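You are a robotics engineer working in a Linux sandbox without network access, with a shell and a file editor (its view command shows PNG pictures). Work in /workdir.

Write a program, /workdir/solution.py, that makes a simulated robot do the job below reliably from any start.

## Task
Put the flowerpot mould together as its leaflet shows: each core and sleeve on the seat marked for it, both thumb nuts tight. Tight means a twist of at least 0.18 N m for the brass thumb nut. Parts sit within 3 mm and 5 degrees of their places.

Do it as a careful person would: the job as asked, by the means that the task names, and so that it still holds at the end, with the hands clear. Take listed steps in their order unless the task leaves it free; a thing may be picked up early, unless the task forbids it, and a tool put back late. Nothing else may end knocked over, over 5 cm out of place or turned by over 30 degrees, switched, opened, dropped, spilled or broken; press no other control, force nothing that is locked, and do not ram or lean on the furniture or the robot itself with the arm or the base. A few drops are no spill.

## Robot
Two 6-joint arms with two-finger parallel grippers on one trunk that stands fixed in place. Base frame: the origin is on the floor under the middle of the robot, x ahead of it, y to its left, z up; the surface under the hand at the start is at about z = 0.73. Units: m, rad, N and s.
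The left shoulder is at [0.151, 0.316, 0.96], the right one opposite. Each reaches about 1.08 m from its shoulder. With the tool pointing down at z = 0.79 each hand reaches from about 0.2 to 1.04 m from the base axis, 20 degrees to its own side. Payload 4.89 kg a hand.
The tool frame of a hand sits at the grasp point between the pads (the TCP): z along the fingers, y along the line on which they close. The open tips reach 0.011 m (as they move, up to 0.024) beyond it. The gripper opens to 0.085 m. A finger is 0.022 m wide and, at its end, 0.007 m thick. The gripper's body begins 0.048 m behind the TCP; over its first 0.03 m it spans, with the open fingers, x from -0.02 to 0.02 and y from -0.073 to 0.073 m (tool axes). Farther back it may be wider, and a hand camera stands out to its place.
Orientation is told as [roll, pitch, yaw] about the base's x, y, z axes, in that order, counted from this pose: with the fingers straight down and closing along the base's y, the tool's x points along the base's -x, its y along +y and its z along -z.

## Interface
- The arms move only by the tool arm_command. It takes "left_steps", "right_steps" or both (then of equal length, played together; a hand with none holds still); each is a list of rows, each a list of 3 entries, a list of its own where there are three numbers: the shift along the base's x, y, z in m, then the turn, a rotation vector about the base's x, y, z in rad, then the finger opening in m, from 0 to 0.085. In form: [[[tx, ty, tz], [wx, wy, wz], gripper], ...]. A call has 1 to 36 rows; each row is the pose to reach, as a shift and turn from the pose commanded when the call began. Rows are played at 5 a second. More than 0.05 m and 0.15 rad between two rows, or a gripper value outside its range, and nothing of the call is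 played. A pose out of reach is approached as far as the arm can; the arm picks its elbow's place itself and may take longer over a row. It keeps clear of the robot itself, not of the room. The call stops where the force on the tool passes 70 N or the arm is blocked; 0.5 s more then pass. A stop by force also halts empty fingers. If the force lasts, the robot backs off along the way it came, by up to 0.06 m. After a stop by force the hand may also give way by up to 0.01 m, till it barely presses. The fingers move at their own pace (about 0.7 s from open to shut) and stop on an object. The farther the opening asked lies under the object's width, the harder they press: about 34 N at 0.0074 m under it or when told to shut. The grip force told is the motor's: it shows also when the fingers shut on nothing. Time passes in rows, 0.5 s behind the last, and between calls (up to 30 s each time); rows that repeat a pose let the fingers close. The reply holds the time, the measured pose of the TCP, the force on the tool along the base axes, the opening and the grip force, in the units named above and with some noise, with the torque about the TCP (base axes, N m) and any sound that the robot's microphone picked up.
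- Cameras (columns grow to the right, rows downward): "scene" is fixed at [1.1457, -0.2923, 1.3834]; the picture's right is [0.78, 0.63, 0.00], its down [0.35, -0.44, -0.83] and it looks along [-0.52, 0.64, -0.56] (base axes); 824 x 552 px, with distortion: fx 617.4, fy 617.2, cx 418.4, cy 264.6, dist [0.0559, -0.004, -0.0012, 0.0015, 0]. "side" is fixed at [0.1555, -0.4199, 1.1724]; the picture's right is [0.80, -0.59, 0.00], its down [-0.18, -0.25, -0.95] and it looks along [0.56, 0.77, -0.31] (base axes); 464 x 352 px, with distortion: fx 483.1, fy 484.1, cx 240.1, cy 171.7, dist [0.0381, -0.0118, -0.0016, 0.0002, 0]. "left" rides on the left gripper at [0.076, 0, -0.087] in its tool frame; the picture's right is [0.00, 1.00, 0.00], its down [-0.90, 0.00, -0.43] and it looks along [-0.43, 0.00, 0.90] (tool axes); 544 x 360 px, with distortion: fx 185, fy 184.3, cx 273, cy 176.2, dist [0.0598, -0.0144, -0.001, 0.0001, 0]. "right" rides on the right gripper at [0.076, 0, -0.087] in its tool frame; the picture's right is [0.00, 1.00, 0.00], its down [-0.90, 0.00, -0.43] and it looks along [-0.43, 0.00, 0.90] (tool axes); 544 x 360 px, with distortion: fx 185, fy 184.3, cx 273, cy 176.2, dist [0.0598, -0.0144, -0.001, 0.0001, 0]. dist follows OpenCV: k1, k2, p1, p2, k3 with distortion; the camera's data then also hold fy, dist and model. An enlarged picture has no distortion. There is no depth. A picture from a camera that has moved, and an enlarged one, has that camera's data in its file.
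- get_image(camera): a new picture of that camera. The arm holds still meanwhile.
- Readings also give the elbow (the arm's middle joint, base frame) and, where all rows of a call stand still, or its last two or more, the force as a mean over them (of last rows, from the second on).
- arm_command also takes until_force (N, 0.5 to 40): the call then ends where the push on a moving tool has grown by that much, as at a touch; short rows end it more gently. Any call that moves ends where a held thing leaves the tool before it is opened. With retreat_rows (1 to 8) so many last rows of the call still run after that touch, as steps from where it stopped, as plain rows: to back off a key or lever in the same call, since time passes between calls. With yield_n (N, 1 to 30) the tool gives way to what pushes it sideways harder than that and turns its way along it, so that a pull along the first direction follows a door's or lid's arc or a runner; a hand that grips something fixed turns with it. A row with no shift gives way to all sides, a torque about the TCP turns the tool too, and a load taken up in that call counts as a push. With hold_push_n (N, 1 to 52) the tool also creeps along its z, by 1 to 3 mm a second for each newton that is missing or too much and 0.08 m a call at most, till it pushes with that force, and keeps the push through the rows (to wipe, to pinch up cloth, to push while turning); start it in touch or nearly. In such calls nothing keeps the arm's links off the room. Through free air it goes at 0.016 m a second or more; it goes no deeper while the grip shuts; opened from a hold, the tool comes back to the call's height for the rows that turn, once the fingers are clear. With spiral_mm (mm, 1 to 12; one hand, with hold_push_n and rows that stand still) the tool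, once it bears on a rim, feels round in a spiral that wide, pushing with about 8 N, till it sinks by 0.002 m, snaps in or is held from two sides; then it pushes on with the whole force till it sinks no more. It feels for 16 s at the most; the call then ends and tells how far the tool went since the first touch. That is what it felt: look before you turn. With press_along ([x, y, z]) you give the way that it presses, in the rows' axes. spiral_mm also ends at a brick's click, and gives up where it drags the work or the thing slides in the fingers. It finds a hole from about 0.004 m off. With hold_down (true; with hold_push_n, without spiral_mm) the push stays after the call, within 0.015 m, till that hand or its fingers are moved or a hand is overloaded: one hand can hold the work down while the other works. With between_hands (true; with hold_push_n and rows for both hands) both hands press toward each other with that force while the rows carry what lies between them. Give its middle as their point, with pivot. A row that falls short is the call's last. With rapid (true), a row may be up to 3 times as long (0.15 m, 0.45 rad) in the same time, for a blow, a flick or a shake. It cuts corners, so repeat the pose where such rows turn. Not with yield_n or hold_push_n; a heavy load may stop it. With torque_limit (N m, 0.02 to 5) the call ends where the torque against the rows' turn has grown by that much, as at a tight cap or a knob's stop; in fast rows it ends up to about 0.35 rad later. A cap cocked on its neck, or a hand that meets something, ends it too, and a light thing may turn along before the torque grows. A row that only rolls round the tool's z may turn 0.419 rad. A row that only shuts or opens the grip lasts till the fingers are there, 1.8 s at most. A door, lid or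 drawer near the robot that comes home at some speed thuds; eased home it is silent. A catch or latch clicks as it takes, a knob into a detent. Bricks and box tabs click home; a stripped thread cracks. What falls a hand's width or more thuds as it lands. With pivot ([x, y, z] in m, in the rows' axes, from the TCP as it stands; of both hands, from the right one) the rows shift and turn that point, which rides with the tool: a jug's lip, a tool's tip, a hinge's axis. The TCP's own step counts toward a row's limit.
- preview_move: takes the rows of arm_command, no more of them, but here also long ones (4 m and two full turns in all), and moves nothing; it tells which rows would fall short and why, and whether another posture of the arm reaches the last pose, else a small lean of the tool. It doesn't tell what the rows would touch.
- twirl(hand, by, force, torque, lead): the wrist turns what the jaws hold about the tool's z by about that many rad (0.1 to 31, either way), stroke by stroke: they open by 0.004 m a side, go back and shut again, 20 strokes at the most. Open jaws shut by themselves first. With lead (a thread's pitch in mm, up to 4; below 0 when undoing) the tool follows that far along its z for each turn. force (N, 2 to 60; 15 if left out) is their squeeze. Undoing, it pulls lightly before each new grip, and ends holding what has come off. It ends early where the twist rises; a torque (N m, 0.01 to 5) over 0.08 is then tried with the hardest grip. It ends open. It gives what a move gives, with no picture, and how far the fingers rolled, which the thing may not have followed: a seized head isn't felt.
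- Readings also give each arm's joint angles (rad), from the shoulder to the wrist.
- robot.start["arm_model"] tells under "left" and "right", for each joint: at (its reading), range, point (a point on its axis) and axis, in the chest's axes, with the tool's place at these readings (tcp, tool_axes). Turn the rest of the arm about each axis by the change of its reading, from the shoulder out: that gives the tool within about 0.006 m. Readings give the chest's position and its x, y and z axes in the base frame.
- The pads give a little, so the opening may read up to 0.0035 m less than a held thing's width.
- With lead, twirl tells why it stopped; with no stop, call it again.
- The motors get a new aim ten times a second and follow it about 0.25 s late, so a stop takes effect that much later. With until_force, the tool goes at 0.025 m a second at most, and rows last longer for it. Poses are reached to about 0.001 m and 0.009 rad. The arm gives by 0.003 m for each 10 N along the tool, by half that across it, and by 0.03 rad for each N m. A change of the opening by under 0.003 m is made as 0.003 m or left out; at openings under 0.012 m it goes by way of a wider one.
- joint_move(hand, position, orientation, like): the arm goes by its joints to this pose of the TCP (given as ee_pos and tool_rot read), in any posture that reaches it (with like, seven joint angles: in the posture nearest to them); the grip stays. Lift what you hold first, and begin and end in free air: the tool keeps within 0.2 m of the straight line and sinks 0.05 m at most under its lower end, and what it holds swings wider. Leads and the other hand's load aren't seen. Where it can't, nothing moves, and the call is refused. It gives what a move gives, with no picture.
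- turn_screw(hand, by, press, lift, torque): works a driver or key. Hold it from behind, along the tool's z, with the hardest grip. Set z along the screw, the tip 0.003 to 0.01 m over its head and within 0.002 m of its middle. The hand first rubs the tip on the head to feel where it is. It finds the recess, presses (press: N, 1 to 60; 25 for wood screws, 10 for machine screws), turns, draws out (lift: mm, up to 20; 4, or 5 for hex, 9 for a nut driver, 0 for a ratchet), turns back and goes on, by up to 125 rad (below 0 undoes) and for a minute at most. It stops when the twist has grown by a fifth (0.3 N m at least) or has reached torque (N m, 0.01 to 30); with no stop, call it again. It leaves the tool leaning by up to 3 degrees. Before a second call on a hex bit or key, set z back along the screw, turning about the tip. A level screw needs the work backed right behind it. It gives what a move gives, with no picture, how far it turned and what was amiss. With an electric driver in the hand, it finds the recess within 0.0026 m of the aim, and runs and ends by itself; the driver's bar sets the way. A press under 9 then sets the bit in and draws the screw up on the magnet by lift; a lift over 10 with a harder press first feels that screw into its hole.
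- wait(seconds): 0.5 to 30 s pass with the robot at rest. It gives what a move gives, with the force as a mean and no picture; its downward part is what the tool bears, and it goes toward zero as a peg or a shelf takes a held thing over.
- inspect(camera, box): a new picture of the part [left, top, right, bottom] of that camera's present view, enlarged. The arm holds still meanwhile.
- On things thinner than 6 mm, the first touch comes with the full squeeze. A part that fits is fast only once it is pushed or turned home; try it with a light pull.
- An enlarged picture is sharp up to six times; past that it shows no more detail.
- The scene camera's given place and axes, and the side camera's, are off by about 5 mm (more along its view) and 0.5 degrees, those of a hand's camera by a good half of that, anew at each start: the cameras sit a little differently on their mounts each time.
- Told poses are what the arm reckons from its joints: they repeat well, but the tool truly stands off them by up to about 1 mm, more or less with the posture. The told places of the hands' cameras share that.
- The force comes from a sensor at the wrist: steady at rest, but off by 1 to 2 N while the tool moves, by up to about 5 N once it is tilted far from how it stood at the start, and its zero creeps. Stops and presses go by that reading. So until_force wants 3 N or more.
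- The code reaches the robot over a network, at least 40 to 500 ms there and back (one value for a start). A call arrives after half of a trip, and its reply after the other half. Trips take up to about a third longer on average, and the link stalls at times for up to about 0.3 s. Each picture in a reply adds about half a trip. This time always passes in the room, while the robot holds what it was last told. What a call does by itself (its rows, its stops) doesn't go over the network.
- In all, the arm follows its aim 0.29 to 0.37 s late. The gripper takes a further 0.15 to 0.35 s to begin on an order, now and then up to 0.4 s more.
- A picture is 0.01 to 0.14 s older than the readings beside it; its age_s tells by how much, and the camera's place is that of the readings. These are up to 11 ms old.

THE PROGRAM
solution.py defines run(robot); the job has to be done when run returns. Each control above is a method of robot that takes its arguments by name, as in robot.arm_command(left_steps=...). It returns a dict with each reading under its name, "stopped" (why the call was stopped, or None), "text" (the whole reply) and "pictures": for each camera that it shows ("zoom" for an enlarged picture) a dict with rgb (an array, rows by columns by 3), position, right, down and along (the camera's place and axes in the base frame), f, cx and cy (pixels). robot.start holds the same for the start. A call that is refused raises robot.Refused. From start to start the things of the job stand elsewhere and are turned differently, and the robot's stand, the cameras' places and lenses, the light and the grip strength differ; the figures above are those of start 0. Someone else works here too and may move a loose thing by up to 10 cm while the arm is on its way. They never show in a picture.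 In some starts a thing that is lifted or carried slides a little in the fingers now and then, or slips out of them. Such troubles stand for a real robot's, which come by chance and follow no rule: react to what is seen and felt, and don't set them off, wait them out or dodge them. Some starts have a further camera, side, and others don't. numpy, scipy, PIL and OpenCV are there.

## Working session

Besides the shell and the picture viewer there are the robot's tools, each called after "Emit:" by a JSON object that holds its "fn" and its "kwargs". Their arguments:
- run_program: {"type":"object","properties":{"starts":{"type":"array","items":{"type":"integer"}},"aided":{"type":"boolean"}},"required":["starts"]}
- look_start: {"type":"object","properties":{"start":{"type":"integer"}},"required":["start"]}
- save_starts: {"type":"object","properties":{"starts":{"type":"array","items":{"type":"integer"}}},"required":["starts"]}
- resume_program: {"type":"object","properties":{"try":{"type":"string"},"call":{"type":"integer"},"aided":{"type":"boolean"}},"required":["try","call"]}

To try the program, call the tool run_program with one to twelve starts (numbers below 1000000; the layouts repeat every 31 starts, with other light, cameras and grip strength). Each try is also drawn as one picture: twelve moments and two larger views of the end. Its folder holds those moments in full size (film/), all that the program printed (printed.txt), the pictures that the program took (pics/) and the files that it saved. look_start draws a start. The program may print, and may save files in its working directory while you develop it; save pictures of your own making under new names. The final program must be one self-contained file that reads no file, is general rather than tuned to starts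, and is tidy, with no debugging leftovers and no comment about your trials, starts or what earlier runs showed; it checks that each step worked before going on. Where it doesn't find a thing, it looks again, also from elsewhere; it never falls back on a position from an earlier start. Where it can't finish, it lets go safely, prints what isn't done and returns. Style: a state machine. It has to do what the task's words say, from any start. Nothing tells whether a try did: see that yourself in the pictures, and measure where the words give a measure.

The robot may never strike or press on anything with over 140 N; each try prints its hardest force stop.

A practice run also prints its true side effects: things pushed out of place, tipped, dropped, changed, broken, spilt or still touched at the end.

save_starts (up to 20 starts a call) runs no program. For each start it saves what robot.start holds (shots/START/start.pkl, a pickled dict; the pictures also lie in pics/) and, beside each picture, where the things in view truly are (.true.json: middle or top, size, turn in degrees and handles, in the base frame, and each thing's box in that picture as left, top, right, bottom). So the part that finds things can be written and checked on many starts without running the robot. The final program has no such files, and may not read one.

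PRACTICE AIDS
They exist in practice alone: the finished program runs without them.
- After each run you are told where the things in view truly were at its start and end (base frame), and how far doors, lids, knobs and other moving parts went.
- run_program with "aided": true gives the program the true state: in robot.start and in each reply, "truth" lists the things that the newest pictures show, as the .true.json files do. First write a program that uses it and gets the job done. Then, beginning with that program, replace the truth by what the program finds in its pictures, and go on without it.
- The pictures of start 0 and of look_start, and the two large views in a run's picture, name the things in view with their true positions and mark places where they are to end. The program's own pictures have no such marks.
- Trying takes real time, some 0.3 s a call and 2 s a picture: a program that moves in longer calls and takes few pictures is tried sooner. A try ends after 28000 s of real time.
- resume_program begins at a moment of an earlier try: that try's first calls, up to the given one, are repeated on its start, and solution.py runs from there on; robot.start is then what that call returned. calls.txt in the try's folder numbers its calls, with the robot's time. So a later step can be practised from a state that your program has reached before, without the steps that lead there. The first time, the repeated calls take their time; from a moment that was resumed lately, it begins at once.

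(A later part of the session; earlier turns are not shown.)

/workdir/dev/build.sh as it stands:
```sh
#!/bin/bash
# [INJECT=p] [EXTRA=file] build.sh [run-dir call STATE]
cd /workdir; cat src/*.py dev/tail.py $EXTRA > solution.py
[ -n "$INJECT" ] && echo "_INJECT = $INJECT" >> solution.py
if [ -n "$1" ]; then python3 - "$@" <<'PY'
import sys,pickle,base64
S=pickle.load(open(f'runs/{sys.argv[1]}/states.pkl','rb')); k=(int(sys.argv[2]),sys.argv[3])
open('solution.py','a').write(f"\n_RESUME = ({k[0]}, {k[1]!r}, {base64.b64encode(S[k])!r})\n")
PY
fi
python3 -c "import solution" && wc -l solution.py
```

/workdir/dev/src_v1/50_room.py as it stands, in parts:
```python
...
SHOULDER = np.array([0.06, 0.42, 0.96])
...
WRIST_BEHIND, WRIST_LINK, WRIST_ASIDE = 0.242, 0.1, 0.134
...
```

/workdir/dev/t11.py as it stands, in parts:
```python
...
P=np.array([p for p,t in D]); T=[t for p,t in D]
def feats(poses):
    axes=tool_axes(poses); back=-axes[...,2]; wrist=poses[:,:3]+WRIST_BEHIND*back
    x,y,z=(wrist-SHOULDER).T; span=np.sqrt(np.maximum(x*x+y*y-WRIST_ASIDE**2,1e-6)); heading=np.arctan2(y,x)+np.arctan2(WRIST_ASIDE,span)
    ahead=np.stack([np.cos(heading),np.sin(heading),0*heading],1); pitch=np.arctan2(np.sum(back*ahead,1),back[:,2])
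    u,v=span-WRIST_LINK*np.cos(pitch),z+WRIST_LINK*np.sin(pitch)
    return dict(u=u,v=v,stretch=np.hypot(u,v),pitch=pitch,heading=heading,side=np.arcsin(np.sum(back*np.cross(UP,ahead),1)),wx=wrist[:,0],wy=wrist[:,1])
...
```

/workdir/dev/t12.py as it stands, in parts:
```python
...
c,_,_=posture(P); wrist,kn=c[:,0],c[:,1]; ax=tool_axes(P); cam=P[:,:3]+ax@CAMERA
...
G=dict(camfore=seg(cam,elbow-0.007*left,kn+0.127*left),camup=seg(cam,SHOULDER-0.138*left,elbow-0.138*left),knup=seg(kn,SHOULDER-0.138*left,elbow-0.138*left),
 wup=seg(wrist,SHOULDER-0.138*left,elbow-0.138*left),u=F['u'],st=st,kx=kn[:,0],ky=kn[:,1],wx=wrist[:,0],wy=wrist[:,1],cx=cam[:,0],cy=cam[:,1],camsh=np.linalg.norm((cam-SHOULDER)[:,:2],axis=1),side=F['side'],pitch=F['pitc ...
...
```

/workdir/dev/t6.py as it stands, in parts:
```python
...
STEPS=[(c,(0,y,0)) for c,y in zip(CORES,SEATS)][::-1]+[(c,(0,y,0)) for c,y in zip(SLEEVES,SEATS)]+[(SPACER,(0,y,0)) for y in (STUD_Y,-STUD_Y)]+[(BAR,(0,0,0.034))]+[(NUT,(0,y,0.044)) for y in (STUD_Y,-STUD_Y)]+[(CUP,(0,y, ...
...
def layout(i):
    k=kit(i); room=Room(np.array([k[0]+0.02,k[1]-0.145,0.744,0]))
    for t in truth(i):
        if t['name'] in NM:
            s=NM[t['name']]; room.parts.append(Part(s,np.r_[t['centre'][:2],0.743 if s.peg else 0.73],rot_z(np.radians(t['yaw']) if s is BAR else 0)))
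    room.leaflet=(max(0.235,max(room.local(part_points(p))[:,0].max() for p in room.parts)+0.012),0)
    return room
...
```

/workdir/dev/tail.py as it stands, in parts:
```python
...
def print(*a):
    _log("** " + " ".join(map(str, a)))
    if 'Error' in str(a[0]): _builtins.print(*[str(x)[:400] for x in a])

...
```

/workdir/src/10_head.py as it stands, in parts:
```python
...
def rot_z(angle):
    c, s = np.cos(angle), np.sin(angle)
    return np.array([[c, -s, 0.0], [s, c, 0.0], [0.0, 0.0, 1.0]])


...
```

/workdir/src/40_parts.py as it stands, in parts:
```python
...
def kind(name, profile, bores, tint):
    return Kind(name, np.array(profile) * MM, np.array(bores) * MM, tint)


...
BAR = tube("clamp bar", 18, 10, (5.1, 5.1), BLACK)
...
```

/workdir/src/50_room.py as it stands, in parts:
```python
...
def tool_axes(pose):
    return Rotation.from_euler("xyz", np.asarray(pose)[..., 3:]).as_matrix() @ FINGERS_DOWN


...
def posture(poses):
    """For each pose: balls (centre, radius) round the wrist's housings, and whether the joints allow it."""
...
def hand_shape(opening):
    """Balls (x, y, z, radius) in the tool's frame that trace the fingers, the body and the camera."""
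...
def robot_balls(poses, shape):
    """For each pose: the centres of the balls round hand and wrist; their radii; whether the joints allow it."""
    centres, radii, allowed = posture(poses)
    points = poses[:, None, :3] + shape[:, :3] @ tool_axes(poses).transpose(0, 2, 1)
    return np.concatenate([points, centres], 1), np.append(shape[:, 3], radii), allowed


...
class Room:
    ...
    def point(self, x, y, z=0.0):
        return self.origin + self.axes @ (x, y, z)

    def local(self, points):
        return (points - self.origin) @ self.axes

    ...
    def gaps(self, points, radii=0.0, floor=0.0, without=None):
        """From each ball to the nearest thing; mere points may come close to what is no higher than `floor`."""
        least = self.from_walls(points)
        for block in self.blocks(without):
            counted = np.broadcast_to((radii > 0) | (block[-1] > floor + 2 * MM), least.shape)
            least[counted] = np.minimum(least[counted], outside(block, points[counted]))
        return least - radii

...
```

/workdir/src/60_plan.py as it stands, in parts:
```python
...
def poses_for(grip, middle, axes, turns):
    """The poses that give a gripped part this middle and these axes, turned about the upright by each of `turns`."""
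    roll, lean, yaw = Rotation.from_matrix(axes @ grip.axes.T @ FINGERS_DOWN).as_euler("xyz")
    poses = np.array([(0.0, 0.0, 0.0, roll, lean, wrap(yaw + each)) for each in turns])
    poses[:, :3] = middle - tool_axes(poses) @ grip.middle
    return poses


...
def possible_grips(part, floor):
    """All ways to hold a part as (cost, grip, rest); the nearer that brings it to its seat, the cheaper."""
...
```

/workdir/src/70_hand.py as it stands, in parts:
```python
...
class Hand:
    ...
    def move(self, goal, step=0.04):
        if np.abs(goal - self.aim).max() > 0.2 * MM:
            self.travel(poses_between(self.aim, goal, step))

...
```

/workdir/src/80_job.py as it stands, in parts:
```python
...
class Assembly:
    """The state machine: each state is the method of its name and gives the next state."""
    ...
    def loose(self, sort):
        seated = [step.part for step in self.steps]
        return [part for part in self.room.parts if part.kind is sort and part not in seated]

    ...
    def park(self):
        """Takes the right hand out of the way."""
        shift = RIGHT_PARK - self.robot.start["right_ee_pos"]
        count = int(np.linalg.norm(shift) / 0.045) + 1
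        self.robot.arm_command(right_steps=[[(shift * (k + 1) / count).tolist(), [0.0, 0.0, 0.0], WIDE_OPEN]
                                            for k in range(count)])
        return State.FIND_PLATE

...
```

```bash
cd /workdir/dev; cat lib.py t11.py t12.py t13.py x_reach.py; cat geo.py | head -30
```

```text
import glob,pickle,time,sys,os
exec(''.join(open(f).read() for f in sorted(glob.glob('/workdir/src/[1-7]*.py'))))
np.set_printoptions(suppress=True,linewidth=200,precision=1)
KINDS={k.name:k for k in CORES+SLEEVES+(SPACER,NUT,CUP,BAR)}
NM={'small brass core':CORES[0],'medium brass core':CORES[1],'large brass core':CORES[2],'yellow mould sleeve':SLEEVES[0],'red mould sleeve':SLEEVES[1],'blue mould sleeve':SLEEVES[2],'white pouring cup':CUP,'black clamp bar':BAR,'steel spacer':SPACER,'brass thumb nut':NUT}
def rec(d): return pickle.load(open(f'/workdir/runs/{d}/rec.pkl','rb'))
def shots(d): return pickle.load(open(f'/workdir/runs/{d}/shots.pkl','rb'))
def pose_at(log,i):
    while 'left_ee_pos' not in log[i][2]: i-=1
    return np.r_[log[i][2]['left_ee_pos'],log[i][2]['left_tool_rot']]
def draw(view,parts,text='',peg=True):
    im=np.clip(255*(view.rgb/255)**0.7,0,255).astype(np.uint8)[:,:,::-1].copy()
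    for part in parts:
        for u,v in view.project(moved(outline_of(part,view,peg),part.axes,part.origin)[:,:3]):
            if abs(u)<2000 and abs(v)<2000: cv2.circle(im,(int(u*16),int(v*16)),16,(255,0,255),-1,cv2.LINE_AA,4)
    cv2.putText(im,text,(4,20),0,0.6,(0,255,255),2)
    return im
def sheet(ims,cols=4,w=400,name='/workdir/dev/m.png'):
    ims=[cv2.resize(i,(w,w*i.shape[0]//i.shape[1]),interpolation=cv2.INTER_AREA) for i in ims]
    while len(ims)%cols: ims.append(0*ims[0])
    cv2.imwrite(name,np.vstack([np.hstack(ims[j:j+cols]) for j in range(0,len(ims),cols)]))
def drops():
    out=[]
    for f in sorted(glob.glob('/workdir/runs/012_*/drops.pkl')):
        for it in pickle.load(open(f,'rb')):
            it['run']=f.split('/')[-2]
            t2=[t for t in it['things2'] if t['name']==it['truth']['name']]
            if t2: it['truth']=min(t2,key=lambda t:np.linalg.norm(np.array(t['centre'])-it['truth']['centre']))
            out.append(it)
    return out
from lib import *
import re,collections
np.set_printoptions(precision=3)
D=[]
for f in glob.glob('/workdir/runs/014_*/reach.pkl'): o,am=pickle.load(open(f,'rb')); D+=o
P=np.array([p for p,t in D]); T=[t for p,t in D]
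def feats(poses):
    axes=tool_axes(poses); back=-axes[...,2]; wrist=poses[:,:3]+WRIST_BEHIND*back
    x,y,z=(wrist-SHOULDER).T; span=np.sqrt(np.maximum(x*x+y*y-WRIST_ASIDE**2,1e-6)); heading=np.arctan2(y,x)+np.arctan2(WRIST_ASIDE,span)
    ahead=np.stack([np.cos(heading),np.sin(heading),0*heading],1); pitch=np.arctan2(np.sum(back*ahead,1),back[:,2])
    u,v=span-WRIST_LINK*np.cos(pitch),z+WRIST_LINK*np.sin(pitch)
    return dict(u=u,v=v,stretch=np.hypot(u,v),pitch=pitch,heading=heading,side=np.arcsin(np.sum(back*np.cross(UP,ahead),1)),wx=wrist[:,0],wy=wrist[:,1])
F=feats(P)
if __name__=='__main__':
  print([ (j['range']) for j in am['left']['joints']] if 'joints' in am['left'] else am['left'])
  C=collections.Counter(re.sub(r'[-\d.]+','#',t)[:230] for t in T)
  for k,n in C.most_common(12): print(n,repr(k))
from t11 import *
bad=np.array([t!='every row is in reach' for t in T])
h=F['heading']; ahead=np.stack([np.cos(h),np.sin(h),0*h],1); left=np.cross(UP,ahead)
st=F['stretch']; a=np.arctan2(F['v'],F['u'])+np.arccos((UPPER_ARM**2+st**2-FOREARM**2)/(2*UPPER_ARM*st))
elbow=SHOULDER+UPPER_ARM*(np.cos(a)[:,None]*ahead+np.sin(a)[:,None]*UP)
c,_,_=posture(P); wrist,kn=c[:,0],c[:,1]; ax=tool_axes(P); cam=P[:,:3]+ax@CAMERA
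def seg(p,a,b):
    d=b-a; t=np.clip(np.sum((p-a)*d,1)/np.sum(d*d,1),0,1); return np.linalg.norm(p-a-t[:,None]*d,axis=1)
G=dict(camfore=seg(cam,elbow-0.007*left,kn+0.127*left),camup=seg(cam,SHOULDER-0.138*left,elbow-0.138*left),knup=seg(kn,SHOULDER-0.138*left,elbow-0.138*left),
 wup=seg(wrist,SHOULDER-0.138*left,elbow-0.138*left),u=F['u'],st=st,kx=kn[:,0],ky=kn[:,1],wx=wrist[:,0],wy=wrist[:,1],cx=cam[:,0],cy=cam[:,1],camsh=np.linalg.norm((cam-SHOULDER)[:,:2],axis=1),side=F['side'],pitch=F['pitch'],lean=P[:,4],z=P[:,2],tsh=np.linalg.norm((P[:,:3]-SHOULDER)[:,:2],axis=1))
if __name__=='__main__':
  o=np.argsort(G['camfore']); print([(round(G['camfore'][k]*1000),int(bad[k])) for k in o[:70]])
  m=G['camfore']>0.0
  keys=list(G); print(keys)
  for k in sorted(np.flatnonzero(bad),key=lambda k:-st[k]):
    print(' '.join(f'{G[n][k]*1000:4.0f}' for n in keys),re.search(r'short by (\S+) m and (\S+)',T[k]).groups())
from t12 import *
def rep(name,m): print(name,m.sum(),'bad',(m&bad).sum())
side,lean,pitch=G['side'],G['lean'],G['pitch']
for lo,hi in((0.5,0.8),(0.8,0.9),(0.9,1.0),(1.0,1.1)):
  for a,b in ((-1.2,-0.8),(-0.8,-0.5),(-0.5,-0.3),(-0.3,1.2)):
    rep(f'lean {lo}-{hi} side {a}..{b}',(lean>=lo)&(lean<hi)&(side>=a)&(side<b)&(st>0.27)&(G['kx']>0.17))
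r1=(lean>0.9)&(side<-0.4)
for smin in (0.2,0.22,0.25,0.27,0.3):
  for kx in (0.15,0.17,0.2):
    ok=~r1&(st>smin)&(G['kx']>kx); print(smin,kx,'allowed',ok.sum(),'bad',(ok&bad).sum(),end=' | ')
  print()
ok=~r1&(st>0.22)&(G['kx']>0.17)
for k in np.flatnonzero(ok&bad): print(P[k],{n:round(float(G[n][k]),2) for n in ('st','u','kx','ky','wx','side','pitch','camup','camsh','tsh')},T[k][28:130])
m=r1&(st>0.27)
for a,b in ((-1.1,-0.5),(-0.5,0),(0,0.5),(0.5,1.1)):
  print([ (f'{(m&(pitch>=a)&(pitch<b)&(st>=c)&(st<d)&bad).sum()}/{(m&(pitch>=a)&(pitch<b)&(st>=c)&(st<d)).sum()}') for c,d in((0.27,0.4),(0.4,0.6),(0.6,0.8))])

def run(robot):
    job = Assembly(robot); hand = job.hand; job.park()
    base = np.array([0.55, 0.4, 0.92, 0, 0, 0]); hand.move(base)
    rng = np.random.default_rng(int(robot.start['pictures']['left']['rgb'].sum())); out = []
    while len(out) < 330:
        p = np.array([rng.uniform(0.2, 0.85), rng.uniform(-0.05, 0.8), rng.choice([0.755, 0.82, rng.uniform(0.75, 1.1)]), 0, rng.choice([1.09, 0, rng.uniform(-0.8, 1.09)]), rng.uniform(-2.47, 2.73)])
        c, r, ok = posture(p[None])
        if not ok[0] or (0.3 < np.linalg.norm(c[0, 1] - SHOULDER) < 0.75 and c[0, :, 0].min() > 0.3 and rng.random() < 0.85): continue
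        poses = np.array([np.r_[base[:3], base[3:] + (p - base)[3:] * k] for k in (0.5, 1)] + [p])
        turns = Rotation.from_matrix(tool_axes(poses) @ tool_axes(base).T).as_rotvec()
        try: t = robot.preview_move(left_steps=[[(q[:3] - base[:3]).tolist(), w.tolist(), 0.05] for q, w in zip(poses, turns)])['text']
        except robot.Refused as e: t = 'REFUSED ' + str(e)
        out.append((p, t))
    _pickle.dump((out, robot.start['arm_model']), open('reach.pkl', 'wb'))
import pickle,json,cv2,numpy as np
from scipy.spatial.transform import Rotation as Rot
def load(i): return pickle.load(open(f'/workdir/shots/{i}/start.pkl','rb'))
def truth(i):
    th={}
    for c in ('scene','side','left','right'):
        for t in json.load(open(f'/workdir/shots/{i}/pics/000_{c}.true.json'))['things']:
            th[(t['name'],tuple(t['centre']))]=t
    return list(th.values())
def kit(i):
    return np.array([t['centre'][:2] for t in truth(i) if t['name']=='large brass core'][0])
def proj(P,X):
    d=np.asarray(X,float)-P['position']; z=d@P['along']; x=d@P['right']/z; y=d@P['down']/z
    if 'dist' in P:
        k1,k2,p1,p2,_=P['dist']; r2=x*x+y*y; k=1+k1*r2+k2*r2*r2
        x,y=x*k+2*p1*x*y+p2*(r2+2*x*x),y*k+p1*(r2+2*y*y)+2*p2*x*y
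    return np.stack([P['cx']+P['f']*x,P['cy']+P.get('fy',P['f'])*y],-1)
def rect(P,x0,x1,y0,y1,z,res):
    # rows: x descending, cols: y descending
    xs=x1-res*np.arange(round((x1-x0)/res)); ys=y1-res*np.arange(round((y1-y0)/res))
    X,Y=np.meshgrid(xs,ys,indexing='ij')
    uv=proj(P,np.stack([X,Y,np.full_like(X,z)],-1)).astype(np.float32)
    return cv2.remap(P['rgb'],uv[...,0],uv[...,1],cv2.INTER_LINEAR)
```

```bash
cd /workdir/dev; cat > t14.py <<'E'
from t6 import *
room=layout(19); loose=list(room.parts)
for s,seat in STEPS[:8]:
    p=next(p for p in loose if p.kind is s); loose.remove(p); p.origin=room.point(*seat); p.axes=rot_z(np.pi/2)
bar=next(p for p in loose if p.kind is BAR)
print(room.origin,bar.origin,np.degrees(bar.yaw),[(p.kind.name,p.origin.round(3)) for p in loose])
from t11 import feats
seen=set()
for cost,grip,rest in sorted(possible_grips(bar,0.73),key=lambda o:o[0]):
    pose=poses_for(grip,bar.middle,bar.axes,[0.0])
    key=(round(pose[0,4],2),round(pose[0,5],1),round(grip.origin[0],2) )
    pts,rad,ok=robot_balls(pose,hand_shape(grip.width+0.016)); g=room.gaps(pts,rad,0.73,bar)
    f=feats(pose); c,_,_=posture(pose)
    k2=(round(pose[0,4],2),round(pose[0,5],1),round(float(bar.local(pose[0,:3])[0])/0.0125))
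    if k2 in seen: continue
    seen.add(k2)
    if g.min()>0.002 and abs(pose[0,5]-0.13)<2.6: print(f"{cost:.1f}",rest,k2,'ok' if ok[0] else '--',f"gap {g.min()*1000:.0f} st {f['stretch'][0]:.3f} u {f['u'][0]:.3f} kx {c[0,1,0]:.3f} ky {c[0,1,1]:.3f} pitch {f['pitch'][0]:.2f} side {f['side'][0]:.2f}")
E
python3 t14.py | head -70; python3 t13.py | tail -14
```

```text
[0.498 0.355 0.744] [0.323 0.504 0.73 ] -82.0 [('pouring cup', array([0.478, 0.205, 0.743])), ('pouring cup', array([0.533, 0.205, 0.743])), ('pouring cup', array([0.588, 0.205, 0.743])), ('clamp bar', array([0.323, 0.504, 0.73 ])), ('thumb nut', array([0.601, 0.345, 0.73 ])), ('thumb nut', array([0.636, 0.246, 0.73 ]))]
0.3 None (np.float64(0.0), np.float64(-1.4), 0) -- gap 11 st 0.146 u 0.141 kx 0.254 ky 0.431 pitch 0.00 side 0.00
0.3 None (np.float64(0.0), np.float64(1.7), 0) -- gap 38 st 0.146 u 0.141 kx 0.254 ky 0.431 pitch 0.00 side 0.00
0.6 None (np.float64(-0.08), np.float64(1.7), 0) -- gap 47 st 0.142 u 0.138 kx 0.253 ky 0.415 pitch -0.05 side -0.07
0.6 None (np.float64(0.08), np.float64(-1.4), 0) -- gap 21 st 0.142 u 0.138 kx 0.252 ky 0.415 pitch -0.05 side -0.07
0.6 None (np.float64(0.08), np.float64(1.7), 0) -- gap 28 st 0.153 u 0.147 kx 0.257 ky 0.449 pitch 0.06 side 0.06
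0.7 None (np.float64(0.0), np.float64(-1.4), 2) -- gap 36 st 0.143 u 0.138 kx 0.252 ky 0.412 pitch 0.00 side 0.00
0.7 None (np.float64(0.0), np.float64(1.7), 2) -- gap 48 st 0.143 u 0.138 kx 0.252 ky 0.412 pitch 0.00 side 0.00
0.7 None (np.float64(0.0), np.float64(1.7), -2) -- gap 27 st 0.152 u 0.147 kx 0.257 ky 0.451 pitch 0.00 side 0.00
0.8 None (np.float64(-0.16), np.float64(1.7), 0) -- gap 54 st 0.140 u 0.137 kx 0.251 ky 0.400 pitch -0.08 side -0.14
0.9 None (np.float64(0.17), np.float64(-1.4), 0) -- gap 32 st 0.140 u 0.137 kx 0.251 ky 0.399 pitch -0.08 side -0.15
0.9 None (np.float64(0.17), np.float64(1.7), 0) -- gap 12 st 0.161 u 0.154 kx 0.259 ky 0.467 pitch 0.12 side 0.12
0.9 None (np.float64(-0.08), np.float64(-1.4), 2) -- gap 27 st 0.147 u 0.141 kx 0.254 ky 0.428 pitch 0.05 side 0.06
0.9 None (np.float64(-0.08), np.float64(1.7), 2) -- gap 56 st 0.141 u 0.137 kx 0.250 ky 0.397 pitch -0.04 side -0.07
0.9 None (np.float64(-0.08), np.float64(1.7), -2) -- gap 36 st 0.146 u 0.142 kx 0.255 ky 0.434 pitch -0.05 side -0.06
1.0 None (np.float64(0.08), np.float64(-1.4), 2) -- gap 46 st 0.141 u 0.137 kx 0.250 ky 0.397 pitch -0.04 side -0.07
1.0 None (np.float64(0.08), np.float64(1.7), 2) -- gap 39 st 0.147 u 0.141 kx 0.254 ky 0.429 pitch 0.05 side 0.07
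1.0 None (np.float64(0.08), np.float64(1.7), -2) -- gap 9 st 0.161 u 0.155 kx 0.259 ky 0.469 pitch 0.06 side 0.06
1.1 None (np.float64(-0.24), np.float64(1.7), 0) -- gap 60 st 0.139 u 0.138 kx 0.250 ky 0.390 pitch -0.11 side -0.21
1.1 None (np.float64(0.25), np.float64(-1.4), 0) -- gap 37 st 0.139 u 0.138 kx 0.250 ky 0.388 pitch -0.12 side -0.22
1.2 None (np.float64(-0.16), np.float64(-1.4), 2) -- gap 18 st 0.153 u 0.146 kx 0.256 ky 0.445 pitch 0.11 side 0.12
1.2 None (np.float64(-0.16), np.float64(1.7), 2) -- gap 64 st 0.141 u 0.138 kx 0.249 ky 0.383 pitch -0.07 side -0.14
1.2 None (np.float64(-0.16), np.float64(1.7), -2) -- gap 45 st 0.141 u 0.139 kx 0.253 ky 0.419 pitch -0.09 side -0.13
1.2 None (np.float64(0.17), np.float64(-1.4), 2) -- gap 56 st 0.141 u 0.138 kx 0.249 ky 0.382 pitch -0.07 side -0.15
1.2 None (np.float64(0.17), np.float64(-1.4), -2) -- gap 7 st 0.141 u 0.139 kx 0.253 ky 0.417 pitch -0.10 side -0.14
1.2 None (np.float64(0.17), np.float64(1.7), 2) -- gap 29 st 0.153 u 0.146 kx 0.257 ky 0.447 pitch 0.11 side 0.12
1.3 None (np.float64(-0.32), np.float64(1.7), 0) -- gap 66 st 0.140 u 0.140 kx 0.249 ky 0.377 pitch -0.13 side -0.29
1.4 None (np.float64(0.34), np.float64(-1.4), 0) -- gap 49 st 0.141 u 0.140 kx 0.248 ky 0.374 pitch -0.13 side -0.31
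1.5 None (np.float64(-0.08), np.float64(1.7), 1) -- gap 49 st 0.141 u 0.138 kx 0.252 ky 0.411 pitch -0.04 side -0.07
1.5 None (np.float64(-0.24), np.float64(-1.4), 2) -- gap 16 st 0.158 u 0.151 kx 0.258 ky 0.457 pitch 0.17 side 0.17
1.5 None (np.float64(-0.24), np.float64(1.7), 2) -- gap 66 st 0.142 u 0.140 kx 0.248 ky 0.374 pitch -0.09 side -0.22
1.5 None (np.float64(-0.24), np.float64(1.7), -2) -- gap 50 st 0.139 u 0.138 kx 0.252 ky 0.408 pitch -0.13 side -0.20
1.5 None (np.float64(0.08), np.float64(-1.4), 1) -- gap 27 st 0.141 u 0.138 kx 0.252 ky 0.410 pitch -0.05 side -0.07
1.5 None (np.float64(0.08), np.float64(1.7), -1) -- gap 25 st 0.154 u 0.149 kx 0.257 ky 0.453 pitch 0.06 side 0.06
1.5 None (np.float64(0.25), np.float64(-1.4), 2) -- gap 62 st 0.142 u 0.140 kx 0.248 ky 0.372 pitch -0.09 side -0.23
1.5 None (np.float64(0.25), np.float64(-1.4), -2) -- gap 12 st 0.139 u 0.138 kx 0.252 ky 0.406 pitch -0.14 side -0.21
1.5 None (np.float64(0.25), np.float64(1.7), 2) -- gap 21 st 0.160 u 0.152 kx 0.259 ky 0.460 pitch 0.18 side 0.18
1.6 None (np.float64(-0.4), np.float64(1.7), 0) -- gap 63 st 0.143 u 0.143 kx 0.248 ky 0.364 pitch -0.13 side -0.38
1.6 None (np.float64(0.42), np.float64(-1.4), 0) -- gap 61 st 0.144 u 0.144 kx 0.248 ky 0.361 pitch -0.13 side -0.40
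1.6 None (np.float64(-0.16), np.float64(1.7), 1) -- gap 56 st 0.140 u 0.137 kx 0.251 ky 0.398 pitch -0.08 side -0.14
1.7 None (np.float64(0.17), np.float64(-1.4), 1) -- gap 35 st 0.140 u 0.137 kx 0.250 ky 0.397 pitch -0.08 side -0.15
1.7 None (np.float64(0.17), np.float64(1.7), -1) -- gap 9 st 0.162 u 0.155 kx 0.259 ky 0.470 pitch 0.12 side 0.11
1.7 None (np.float64(-0.32), np.float64(-1.4), 2) -- gap 4 st 0.167 u 0.159 kx 0.261 ky 0.476 pitch 0.24 side 0.21
1.7 None (np.float64(-0.32), np.float64(1.7), 2) -- gap 67 st 0.145 u 0.144 kx 0.247 ky 0.360 pitch -0.10 side -0.31
1.7 None (np.float64(-0.32), np.float64(1.7), -2) -- gap 58 st 0.139 u 0.138 kx 0.251 ky 0.394 pitch -0.16 side -0.28
1.7 None (np.float64(0.34), np.float64(-1.4), 2) -- gap 67 st 0.146 u 0.145 kx 0.247 ky 0.358 pitch -0.10 side -0.32
1.7 None (np.float64(0.34), np.float64(-1.4), -2) -- gap 24 st 0.139 u 0.138 kx 0.250 ky 0.391 pitch -0.16 side -0.30
1.8 None (np.float64(-0.08), np.float64(-1.4), 1) -- gap 21 st 0.148 u 0.142 kx 0.255 ky 0.433 pitch 0.05 side 0.06
1.8 None (np.float64(-0.08), np.float64(1.7), 3) -- gap 58 st 0.141 u 0.137 kx 0.250 ky 0.393 pitch -0.04 side -0.07
1.8 None (np.float64(-0.08), np.float64(1.7), -1) -- gap 39 st 0.145 u 0.141 kx 0.254 ky 0.430 pitch -0.05 side -0.06
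1.8 None (np.float64(-0.48), np.float64(1.7), 0) -- gap 53 st 0.148 u 0.148 kx 0.247 ky 0.351 pitch -0.13 side -0.46
1.8 None (np.float64(0.08), np.float64(-1.4), 3) -- gap 52 st 0.141 u 0.137 kx 0.250 ky 0.393 pitch -0.04 side -0.07
1.8 None (np.float64(0.08), np.float64(-1.4), -1) -- gap 2 st 0.144 u 0.141 kx 0.254 ky 0.429 pitch -0.05 side -0.07
1.8 None (np.float64(0.08), np.float64(1.7), 1) -- gap 37 st 0.148 u 0.142 kx 0.255 ky 0.434 pitch 0.05 side 0.06
1.8 None (np.float64(0.08), np.float64(1.7), -3) -- gap 3 st 0.163 u 0.157 kx 0.259 ky 0.474 pitch 0.06 side 0.06
1.9 None (np.float64(0.5), np.float64(-1.4), 0) -- gap 64 st 0.149 u 0.149 kx 0.247 ky 0.348 pitch -0.12 side -0.49
2.0 None (np.float64(-0.4), np.float64(1.7), 2) -- gap 63 st 0.149 u 0.149 kx 0.247 ky 0.348 pitch -0.09 side -0.39
2.0 None (np.float64(-0.4), np.float64(1.7), -2) -- gap 63 st 0.140 u 0.140 kx 0.249 ky 0.380 pitch -0.17 side -0.36
2.0 None (np.float64(0.42), np.float64(-1.4), 2) -- gap 65 st 0.151 u 0.151 kx 0.247 ky 0.345 pitch -0.09 side -0.41
2.0 None (np.float64(0.42), np.float64(-1.4), -2) -- gap 36 st 0.140 u 0.140 kx 0.249 ky 0.377 pitch -0.17 side -0.38
2.0 None (np.float64(-0.16), np.float64(-1.4), 1) -- gap 15 st 0.154 u 0.147 kx 0.257 ky 0.447 pitch 0.11 side 0.12
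2.0 None (np.float64(-0.16), np.float64(1.7), 3) -- gap 65 st 0.141 u 0.138 kx 0.249 ky 0.381 pitch -0.07 side -0.15
2.0 None (np.float64(-0.16), np.float64(1.7), -1) -- gap 46 st 0.141 u 0.139 kx 0.253 ky 0.416 pitch -0.09 side -0.13
2.1 None (np.float64(0.17), np.float64(-1.4), 3) -- gap 59 st 0.141 u 0.138 kx 0.248 ky 0.380 pitch -0.07 side -0.15
2.1 None (np.float64(0.17), np.float64(-1.4), -1) -- gap 10 st 0.141 u 0.139 kx 0.253 ky 0.415 pitch -0.10 side -0.14
2.1 None (np.float64(0.17), np.float64(1.7), 1) -- gap 28 st 0.154 u 0.147 kx 0.257 ky 0.449 pitch 0.11 side 0.12
2.1 None (np.float64(-0.56), np.float64(1.7), 0) -- gap 43 st 0.153 u 0.153 kx 0.247 ky 0.341 pitch -0.11 side -0.55
2.2 None (np.float64(-0.32), np.float64(1.7), 1) -- gap 66 st 0.141 u 0.140 kx 0.248 ky 0.373 pitch -0.12 side -0.30
2.2 None (np.float64(0.59), np.float64(-1.4), 0) -- gap 60 st 0.156 u 0.155 kx 0.247 ky 0.337 pitch -0.10 side -0.58
2.2 None (np.float64(-0.48), np.float64(1.7), 2) -- gap 53 st 0.156 u 0.155 kx 0.247 ky 0.336 pitch -0.08 side -0.47
lean 1.0-1.1 side -0.3..1.2 120 bad 1
0.2 0.15 allowed 735 bad 8 | 0.2 0.17 allowed 711 bad 7 | 0.2 0.2 allowed 684 bad 3 | 
0.22 0.15 allowed 702 bad 5 | 0.22 0.17 allowed 680 bad 4 | 0.22 0.2 allowed 656 bad 2 | 
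0.25 0.15 allowed 637 bad 5 | 0.25 0.17 allowed 619 bad 4 | 0.25 0.2 allowed 597 bad 2 | 
0.27 0.15 allowed 600 bad 2 | 0.27 0.17 allowed 583 bad 2 | 0.27 0.2 allowed 564 bad 0 | 
0.3 0.15 allowed 521 bad 1 | 0.3 0.17 allowed 508 bad 1 | 0.3 0.2 allowed 494 bad 0 | 
[0.208 0.569 0.755 0.    1.09  1.612] {'st': 0.32, 'u': 0.32, 'kx': 0.2, 'ky': 0.74, 'wx': 0.2, 'side': 0.05, 'pitch': 1.09, 'camup': 0.22, 'camsh': 0.24, 'tsh': 0.21} row 3 (row 3: the arm would meet the robot's body; short by 0.006 m and 0.0 rad; no clear posture reac
[ 0.204  0.301  0.984  0.    -0.352 -2.312] {'st': 0.29, 'u': 0.06, 'kx': 0.17, 'ky': 0.32, 'wx': 0.26, 'side': 0.14, 'pitch': 0.33, 'camup': 0.19, 'camsh': 0.22, 'tsh': 0.19} row 3 (row 3: the arm would meet the robot's body; short by 0.036 m and 0.0 rad; no clear posture reac
[0.376 0.033 0.755 0.    1.09  2.126] {'st': 0.26, 'u': 0.2, 'kx': 0.21, 'ky': 0.23, 'wx': 0.26, 'side': 0.62, 'pitch': -0.97, 'camup': 0.26, 'camsh': 0.46, 'tsh': 0.5} row 3 (row 3: the arm would meet the robot's body; short by 0.176 m and 0.0 rad; no clear posture reac
[0.224 0.339 0.961 0.    1.085 1.35 ] {'st': 0.26, 'u': 0.16, 'kx': 0.25, 'ky': 0.5, 'wx': 0.27, 'side': 0.21, 'pitch': 1.07, 'camup': 0.09, 'camsh': 0.18, 'tsh': 0.18} row 3 (row 3: the arm would meet the robot's body; short by 0.081 m and 0.0 rad; no clear posture reac
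['2/6', '3/4', '0/0']
['4/5', '1/1', '0/1']
['2/7', '5/6', '0/3']
['5/16', '13/35', '0/32']Traceback (most recent call last):
  File "/workdir/dev/t14.py", line 17, in <module>
    if g.min()>0.002 and abs(pose[0,5]-0.13)<2.6: print(f"{cost:.1f}",rest,k2,'ok' if ok[0] else '--',f"gap {g.min()*1000:.0f} st {f['stretch'][0]:.3f} u {f['u'][0]:.3f} kx {c[0,1,0]:.3f} ky {c[0,1,1]:.3f} pitch {f['pitch'][0]:.2f} side {f['side'][0]:.2f}")
                                                  ~~~~~^^^^^^^^^^^^^^^^^^^^^^^^^^^^^^^^^^^^^^^^^^^^^^^^^^^^^^^^^^^^^^^^^^^^^^^^^^^^^^^^^^^^^^^^^^^^^^^^^^^^^^^^^^^^^^^^^^^^^^^^^^^^^^^^^^^^^^^^^^^^^^^^^^^^^^^^^^^^^^^^^^^^^^^^^^^^^^^^^^^^^^^^^^^^^^^^^^^^^^^^^^
BrokenPipeError: [Errno 32] Broken pipe
```

```bash
cd /workdir/dev; python3 t12.py | tail -n +2 | awk 'NR==1 || $6<330' | head -120
```

```text
['camfore', 'camup', 'knup', 'wup', 'u', 'st', 'kx', 'ky', 'wx', 'wy', 'cx', 'cy', 'camsh', 'side', 'pitch', 'lean', 'z', 'tsh']
 208  216  281  365  319  319  198  738  199  784  206  611  241   49 1089 1090  755  210 ('0.006', '0.0')
  86  319  274  369  310  310   83   83  113   23  194  176  279 -813  832 1090  771  258 ('0.0', '0.175')
  75  375  274  373  307  310  149   97  204   30  301  173  345 -1012  510 1090  755  339 ('0.239', '0.0')
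 282  446  268  362  300  302  141  102  203   23  164  -42  474    0    0    0  755  422 ('0.038', '0.0')
 169  458  267  352  238  301  319  507  369  562  310  724  393 -903 -727 1090 1098  416 ('0.193', '0.0')
  86  280  266  332  250  299   73  137  111   73  187  228  230 -804  741 1034  933  214 ('0.331', '0.0')
 130  371  265  301  273  298  346  524  412  593  312  733  402 -1030 -323 1061  755  414 ('0.069', '0.0')
 261  193  259  295   65  290  174  324  260  363  272  376  217  138  325 -352  984  187 ('0.036', '0.0')
 139  427  258  356  231  289  295  294  388  297  418  467  361 -1050 -378 1090 1058  376 ('0.215', '0.0')
 154  289  256  204  227  287  323  434  368  464  436  623  427 -503 -1004 1081  755  460 ('0.0', '0.14')
 133  367  244  296  264  271  350  358  440  383  428  555  392 -1057 -347 1090  820  406 ('0.107', '0.0')
 154  332  242  229  247  268  319  530  359  582  316  749  416 -789 -855 1090  820  443 ('0.247', '0.0')
 132  260  239  181  197  265  291  478  326  518  347  690  394 -528 -1006 1090  755  427 ('0.388', '0.0')
 270  264  239  185  198  265  209  233  263  216  354   69  458  617 -968 1090  755  500 ('0.176', '0.0')
 117  306  238  222  214  264  305  482  359  539  294  698  363 -946 -659 1090  755  385 ('0.158', '0.0')
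 190  359  237  232  257  262  339  497  380  536  402  707  447 -600 -976 1090  878  478 ('0.357', '0.0')
 145  379  237  296  262  262  354  423  433  465  396  633  398 -1026 -467 1090  887  414 ('0.12', '0.0')
 188  310  235  330  257  260  145  143  215   71  182  140  306    0    0    0  755  381 ('0.028', '0.0')
 148  412  234  328  214  259  241  244  327  225  409  377  352 -1018 -493 1090 1040  369 ('0.0', '0.175')
  73  316  234  329  257  258  123  137  175   75  257  227  275 -967  618 1090  820  267 ('0.0', '0.175')
 216   91  233  236  159  257  250  505  271  547  233  379  178  205 1073 1085  961  183 ('0.081', '0.0')
 269  397  231  331  250  255  161  155  235   92  241   64  399 -171  238 -292  755  305 ('0.02', '0.0')
 174  310  221  195  224  244  313  482  351  520  383  690  421 -527 -1006 1090  836  454 ('0.375', '0.017')
 139  336  221  244  230  243  326  412  400  453  374  623  374 -973 -570 1077  820  393 ('0.148', '0.0')
 162  321  218  317  236  240  133  159  204   88  232  185  291 -146   80  166  755  332 ('0.032', '0.0')
  99  213  212  145  149  232  259  394  302  424  366  584  348 -514 -1011 1090  755  381 ('0.0', '0.14')
 148  284  209  177  200  229  300  395  350  421  412  582  388 -619 -967 1090  820  419 ('0.0', '0.14')
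 252  153  207  272  219  227   77  676   53  722  200  632  254  471 1025 1090  820  259 ('0.299', '0.0')
  57  152  205  132  -53  224  116  546   62  547  199  444  141 -546  999 1090  982  173 ('0.155', '0.0')
 130  306  202  209  202  221  296  365  370  393  380  565  352 -943 -664 1090  820  373 ('0.209', '0.0')
 135  286  202  180  194  221  274  519  306  574  247  736  367 -755 -883 1090  820  395 ('0.227', '0.0')
 158  276  198  164  188  216  285  470  322  511  348  681  389 -505 -984 1065  820  420 ('0.361', '0.0')
 187  298  197  290  214  215  147  183  226  122  210  178  285   67  -91 -113  755  367 ('0.01', '0.0')
 297  273  197  177  183  215  181  228  245  202  279   33  445  838 -808 1090  808  485 ('0.165', '0.0')
  93  270  195  185  158  213  267  422  332  479  263  637  298 -1009 -520 1090  755  317 ('0.098', '0.0')
 300  329  192  195  198  210  174  210  236  178  301   21  466  545 -804  935  820  491 ('0.184', '0.0')
 193  340  192  290  206  209  134  185  211  122  261  179  314    0    0    0  755  334 ('0.022', '0.0')
 101  285  192  207  166  209  118  215  194  161  320  280  295 -1055 -357 1090  755  311 ('0.089', '0.0')
 301  259  191  176  155  208  257  363  333  397  454  275  420  983 -585 1090  765  459 ('0.041', '0.0')
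 123  324  191  253  201  208  299  453  372  518  275  660  323 -1074 -243 1090  820  335 ('0.052', '0.0')
 234   89  182  235   30  198  140  308  232  347  192  282  191    0    0    0  914  186 ('0.013', '0.0')
 307  263  182  185  147  198  214  294  306  299  353  133  410 1045 -400 1090  755  447 ('0.071', '0.0')
 124  341  181  279  139  196  186  273  284  264  316  434  257 -1082 -176 1090 1004  270 ('0.25', '0.017')
 138  270  176  155  166  191  269  466  309  516  287  687  351 -667 -871 1040  820  377 ('0.228', '0.0')
 218  119  173  252  187  188  161  627  154  673  209  509  173  141 1085 1090  755  169 ('0.037', '0.0')
 178  257  171  270  180  186  135  208  218  153  202  227  240    0    0    0  765  310 ('0.014', '0.0')
 240   50  179   89  -53  185   -2  342   52  336  180  221  233  546 -999 1090  755  273 ('0.348', '0.0')
 124  135  173   77  -54  185   20  305   75  312  197  434  138 -570 -989 1090  755  172 ('0.22', '0.0')
 277  182  166  101   78  180  182  324  249  350  384  242  369  878 -761 1090  755  411 ('0.166', '0.0')
 256   89  165  203   -5  179  181  363  221  455  267  395  209    0    0    0  897  165 ('0.051', '0.0')
 207   96  160  214    4  173  118  299  209  339  188  356  143  268 -145 -304  917  241 ('0.009', '0.0')
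  80  135  158   61   -9  172  101  292  159  315  216  478  167 -732 -900 1090  755  196 ('0.0', '0.122')
```

```bash
cd /workdir/dev; cat > t15.py <<'E'
from t12 import *
lean=P[:,4]; kx=G['kx']
for a,b in ((-0.81,-0.4),(-0.4,0.3),(0.3,0.6),(0.6,0.8),(0.8,0.95),(0.95,1.1)):
    print(a,b,[f'{(m&bad).sum()}/{m.sum()}' for c,d in((0.1,0.15),(0.15,0.17),(0.17,0.2),(0.2,0.24),(0.24,0.28),(0.28,0.35)) for m in [(lean>=a)&(lean<b)&(st>=c)&(st<d)&(kx>0.19)]])
E
python3 t15.py; ls ../runs/011_start19 | head; grep -n -i -A8 "clamp bar" ../runs/011_start19/log.txt | head -50 | cut -c1-200
```

```text
-0.81 -0.4 ['0/0', '0/0', '0/4', '0/8', '0/4', '0/15']
-0.4 0.3 ['0/0', '0/0', '0/26', '0/48', '0/51', '0/97']
0.3 0.6 ['0/0', '0/0', '0/3', '0/2', '0/4', '0/8']
0.6 0.8 ['0/0', '0/0', '0/1', '0/1', '0/4', '0/6']
0.8 0.95 ['0/0', '0/0', '0/0', '0/1', '0/0', '0/2']
0.95 1.1 ['0/0', '0/0', '2/11', '8/20', '11/27', '5/26']
calls.txt
d051_located.jpg
d053_close.jpg
d056_close.jpg
film
film.png
log.txt
pics
printed.txt
rec.pkl
10:60 #47 survey [('spacer', [538.0, 363.0], 0.93), ('medium core', [590.0, 501.0], 0.95), ('small core', [535.0, 501.0], 0.93), ('blue sleeve', [647.0, 445.0], 0.99), ('pouring cup', [590.0, 206.0], 
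11-60 #47 > CHOOSE
12-60 #47 > LOCATE large core
13-74 #51 located s0.97 [-0.3 -0.   0. ]
14-74 #51 plan [ 0.48   0.502  0.769  0.     0.18  -2.355] 0.042
15-78 #53 close s0.93 [-0.1 -0.2  0. ]
16-83 #56 close s0.78 [-0.5  0.   0. ]
17-92 #62 gripped 0.026 [-0.5 -0.8  0.4]
18-104 #66 stopped: stopped in row 15 (left hand): the held thing left the tool
--
36:246 #165 ** not done: clamp bar on the studs
37-246 #165 ** not done: thumb nut on the left stud
38-246 #165 ** not done: thumb nut on the right stud
39-246 #165 ** not done: pouring cup on the small sleeve's hole
40-246 #165 ** not done: pouring cup on the medium sleeve's hole
41-246 #165 ** not done: pouring cup on the large sleeve's hole
```

```bash
cd /workdir; cat > dev/x_reach.py <<'E'

def run(robot):
    job = Assembly(robot); hand = job.hand; job.park()
    base = np.array([0.55, 0.4, 0.92, 0, 0, 0]); hand.move(base)
    rng = np.random.default_rng(int(robot.start['pictures']['left']['rgb'].sum())); out = []
    while len(out) < 250:
        p = np.array([rng.uniform(0.2, 0.6), rng.uniform(0.1, 0.7), rng.choice([0.755, 0.82, rng.uniform(0.75, 1.0)]), 0, rng.choice([0, rng.uniform(-0.8, 1.09), rng.uniform(-0.8, 1.09)]), rng.uniform(-2.47, 2.73)])
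        c, r, ok = posture(p[None])
        st = np.sqrt(max(np.linalg.norm(c[0, 1] - SHOULDER) ** 2 - WRIST_ASIDE ** 2, 0))
        if not (0.11 < st < 0.17 + 0.1 * abs(p[4]) and c[0, 1, 0] > 0.19): continue
        poses = np.array([np.r_[base[:3], base[3:] + (p - base)[3:] * k] for k in (0.5, 1)] + [p])
        turns = Rotation.from_matrix(tool_axes(poses) @ tool_axes(base).T).as_rotvec()
        try: t = robot.preview_move(left_steps=[[(q[:3] - base[:3]).tolist(), w.tolist(), 0.05] for q, w in zip(poses, turns)])['text']
        except robot.Refused as e: t = 'REFUSED ' + str(e)
        out.append((p, t))
    _pickle.dump((out, robot.start['arm_model']), open('reach.pkl', 'wb'))
E
EXTRA=dev/x_reach.py dev/build.sh
```

```text
1885 solution.py
```

Emit:
{"fn": "run_program", "kwargs": {"starts": [19,2,5]}}

```text
start 19: the program ran to its end; ended at 87 s after 252 calls; force stops 0; side effects: none; picture: runs/015_start19/film.png
truly, at the start (base frame, m): small brass core middle [0.533, 0.5, 0.748], turned -90.0 degrees; yellow mould sleeve middle [0.394, 0.352, 0.747], turned 48.0 degrees; white pouring cup middle [0.478, 0.205, 0.745], turned -90.0 degrees; medium brass core middle [0.588, 0.5, 0.749], turned -90.0 degrees; red mould sleeve middle [0.718, 0.139, 0.747], turned 127.0 degrees; white pouring cup middle [0.533, 0.205, 0.745], turned -90.0 degrees; large brass core middle [0.478, 0.5, 0.751], turned -90.0 degrees; blue mould sleeve middle [0.644, 0.443, 0.747], turned 110.0 degrees; white pouring cup middle [0.588, 0.205, 0.745], turned -90.0 degrees; black clamp bar middle [0.323, 0.504, 0.735], turned -82.0 degrees; steel spacer middle [0.333, 0.268, 0.747], turned -102.0 degrees; steel spacer middle [0.536, 0.362, 0.747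], turned -141.0 degrees; brass thumb nut middle [0.601, 0.345, 0.737], turned -83.0 degrees; brass thumb nut middle [0.636, 0.246, 0.737], turned 15.0 degrees; green door panel middle [0.485, 0.035, 0.789], turned -90.0 degrees; glazed wall pane middle [0.525, 0.035, 0.789], turned -90.0 degrees
truly, at the end (base frame, m): small brass core middle [0.533, 0.5, 0.748], turned -90.0 degrees; yellow mould sleeve middle [0.394, 0.352, 0.747], turned 48.0 degrees; white pouring cup middle [0.478, 0.205, 0.745], turned -90.0 degrees; medium brass core middle [0.588, 0.5, 0.749], turned -90.0 degrees; red mould sleeve middle [0.718, 0.139, 0.747], turned 127.0 degrees; white pouring cup middle [0.533, 0.205, 0.745], turned -90.0 degrees; large brass core middle [0.478, 0.5, 0.751], turned -90.0 degrees; blue mould sleeve middle [0.644, 0.443, 0.747], turned 110.0 degrees; white pouring cup middle [0.588, 0.205, 0.745], turned -90.0 degrees; black clamp bar middle [0.323, 0.504, 0.735], turned -82.0 degrees; steel spacer middle [0.333, 0.268, 0.747], turned -102.0 degrees; steel spacer middle [0.536, 0.362, 0.747], turned -141.0 degrees; brass thumb nut middle [0.601, 0.345, 0.737], turned -83.0 degrees; brass thumb nut middle [0.636, 0.246, 0.737], turned 15.0 degrees; mould leaflet middle [0.867, 0.363, 0.863], turned -94.0 degrees; grooved white post middle [0.667, 0.074, 0.801], turned -90.0 degrees

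start 2: the program ran to its end; ended at 35 s after 252 calls; force stops 0; side effects: none; picture: runs/015_start2/film.png
truly, at the start (base frame, m): small brass core middle [0.533, 0.6, 0.748], turned -90.0 degrees; yellow mould sleeve middle [0.714, 0.499, 0.747], turned 139.0 degrees; white pouring cup middle [0.478, 0.305, 0.745], turned -90.0 degrees; medium brass core middle [0.588, 0.6, 0.749], turned -90.0 degrees; red mould sleeve middle [0.566, 0.425, 0.747], turned 173.0 degrees; white pouring cup middle [0.533, 0.305, 0.745], turned -90.0 degrees; large brass core middle [0.478, 0.6, 0.751], turned -90.0 degrees; blue mould sleeve middle [0.71, 0.352, 0.747], turned 88.0 degrees; white pouring cup middle [0.588, 0.305, 0.745], turned -90.0 degrees; black clamp bar middle [0.643, 0.454, 0.735], turned -98.0 degrees; steel spacer middle [0.737, 0.577, 0.747], turned 112.0 degrees; steel spacer middle [0.652, 0.304, 0.747], turned 92.0 degrees; brass thumb nut middle [0.394, 0.45, 0.737], turned -14.0 degrees; brass thumb nut middle [0.632, 0.632, 0.737], turned -18.0 degrees; glazed wall pane middle [0.561, 0.135, 0.789], turned -90.0 degrees; glazed wall pane middle [0.525, 0.135, 0.789], turned -90.0 degrees
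truly, at the end (base frame, m): small brass core middle [0.533, 0.6, 0.748], turned -90.0 degrees; yellow mould sleeve middle [0.714, 0.499, 0.747], turned 139.0 degrees; white pouring cup middle [0.478, 0.305, 0.745], turned -90.0 degrees; medium brass core middle [0.588, 0.6, 0.749], turned -90.0 degrees; red mould sleeve middle [0.566, 0.425, 0.747], turned 173.0 degrees; white pouring cup middle [0.533, 0.305, 0.745], turned -90.0 degrees; large brass core middle [0.478, 0.6, 0.751], turned -90.0 degrees; blue mould sleeve middle [0.71, 0.352, 0.747], turned 88.0 degrees; white pouring cup middle [0.588, 0.305, 0.745], turned -90.0 degrees; black clamp bar middle [0.643, 0.454, 0.735], turned -98.0 degrees; steel spacer middle [0.737, 0.577, 0.747], turned 112.0 degrees; steel spacer middle [0.652, 0.304, 0.747], turned 92.0 degrees; brass thumb nut middle [0.394, 0.45, 0.737], turned -14.0 degrees; brass thumb nut middle [0.632, 0.632, 0.737], turned -18.0 degrees; grooved white post middle [0.667, 0.174, 0.801], turned -90.0 degrees; glazed wall pane middle [0.561, 0.135, 0.789], turned -90.0 degrees

start 5: the program ran to its end; ended at 34 s after 252 calls; force stops 0; side effects: none; picture: runs/015_start5/film.png
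truly, at the start (base frame, m): small brass core middle [0.633, 0.5, 0.748], turned -90.0 degrees; yellow mould sleeve middle [0.576, 0.575, 0.747], turned -59.0 degrees; white pouring cup middle [0.578, 0.205, 0.745], turned -90.0 degrees; medium brass core middle [0.688, 0.5, 0.749], turned -90.0 degrees; red mould sleeve middle [0.527, 0.371, 0.747], turned 8.0 degrees; white pouring cup middle [0.633, 0.205, 0.745], turned -90.0 degrees; large brass core middle [0.578, 0.5, 0.751], turned -90.0 degrees; blue mould sleeve middle [0.681, 0.267, 0.747], turned 150.0 degrees; white pouring cup middle [0.688, 0.205, 0.745], turned -90.0 degrees; black clamp bar middle [0.74, 0.389, 0.735], turned -132.0 degrees; steel spacer middle [0.577, 0.152, 0.747], turned 8.0 degrees; steel spacer middle [0.644, 0.156, 0.747], turned -23.0 degrees; brass thumb nut middle [0.78, 0.538, 0.737], turned 85.0 degrees; brass thumb nut middle [0.69, 0.591, 0.737], turned -47.0 degrees; green door panel middle [0.585, 0.035, 0.789], turned -90.0 degrees; glazed wall pane middle [0.625, 0.035, 0.789], turned -90.0 degrees
truly, at the end (base frame, m): small brass core middle [0.633, 0.5, 0.748], turned -90.0 degrees; yellow mould sleeve middle [0.576, 0.575, 0.747], turned -59.0 degrees; white pouring cup middle [0.578, 0.205, 0.745], turned -90.0 degrees; medium brass core middle [0.688, 0.5, 0.749], turned -90.0 degrees; red mould sleeve middle [0.527, 0.371, 0.747], turned 8.0 degrees; white pouring cup middle [0.633, 0.205, 0.745], turned -90.0 degrees; large brass core middle [0.578, 0.5, 0.751], turned -90.0 degrees; blue mould sleeve middle [0.681, 0.267, 0.747], turned 150.0 degrees; white pouring cup middle [0.688, 0.205, 0.745], turned -90.0 degrees; black clamp bar middle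 [0.74, 0.389, 0.735], turned -132.0 degrees; steel spacer middle [0.577, 0.152, 0.747], turned 8.0 degrees; steel spacer middle [0.644, 0.156, 0.747], turned -23.0 degrees; brass thumb nut middle [0.78, 0.538, 0.737], turned 85.0 degrees; brass thumb nut middle [0.69, 0.591, 0.737], turned -47.0 degrees; green door panel middle [0.585, 0.035, 0.789], turned -90.0 degrees; glazed wall pane middle [0.625, 0.035, 0.789], turned -90.0 degrees
```

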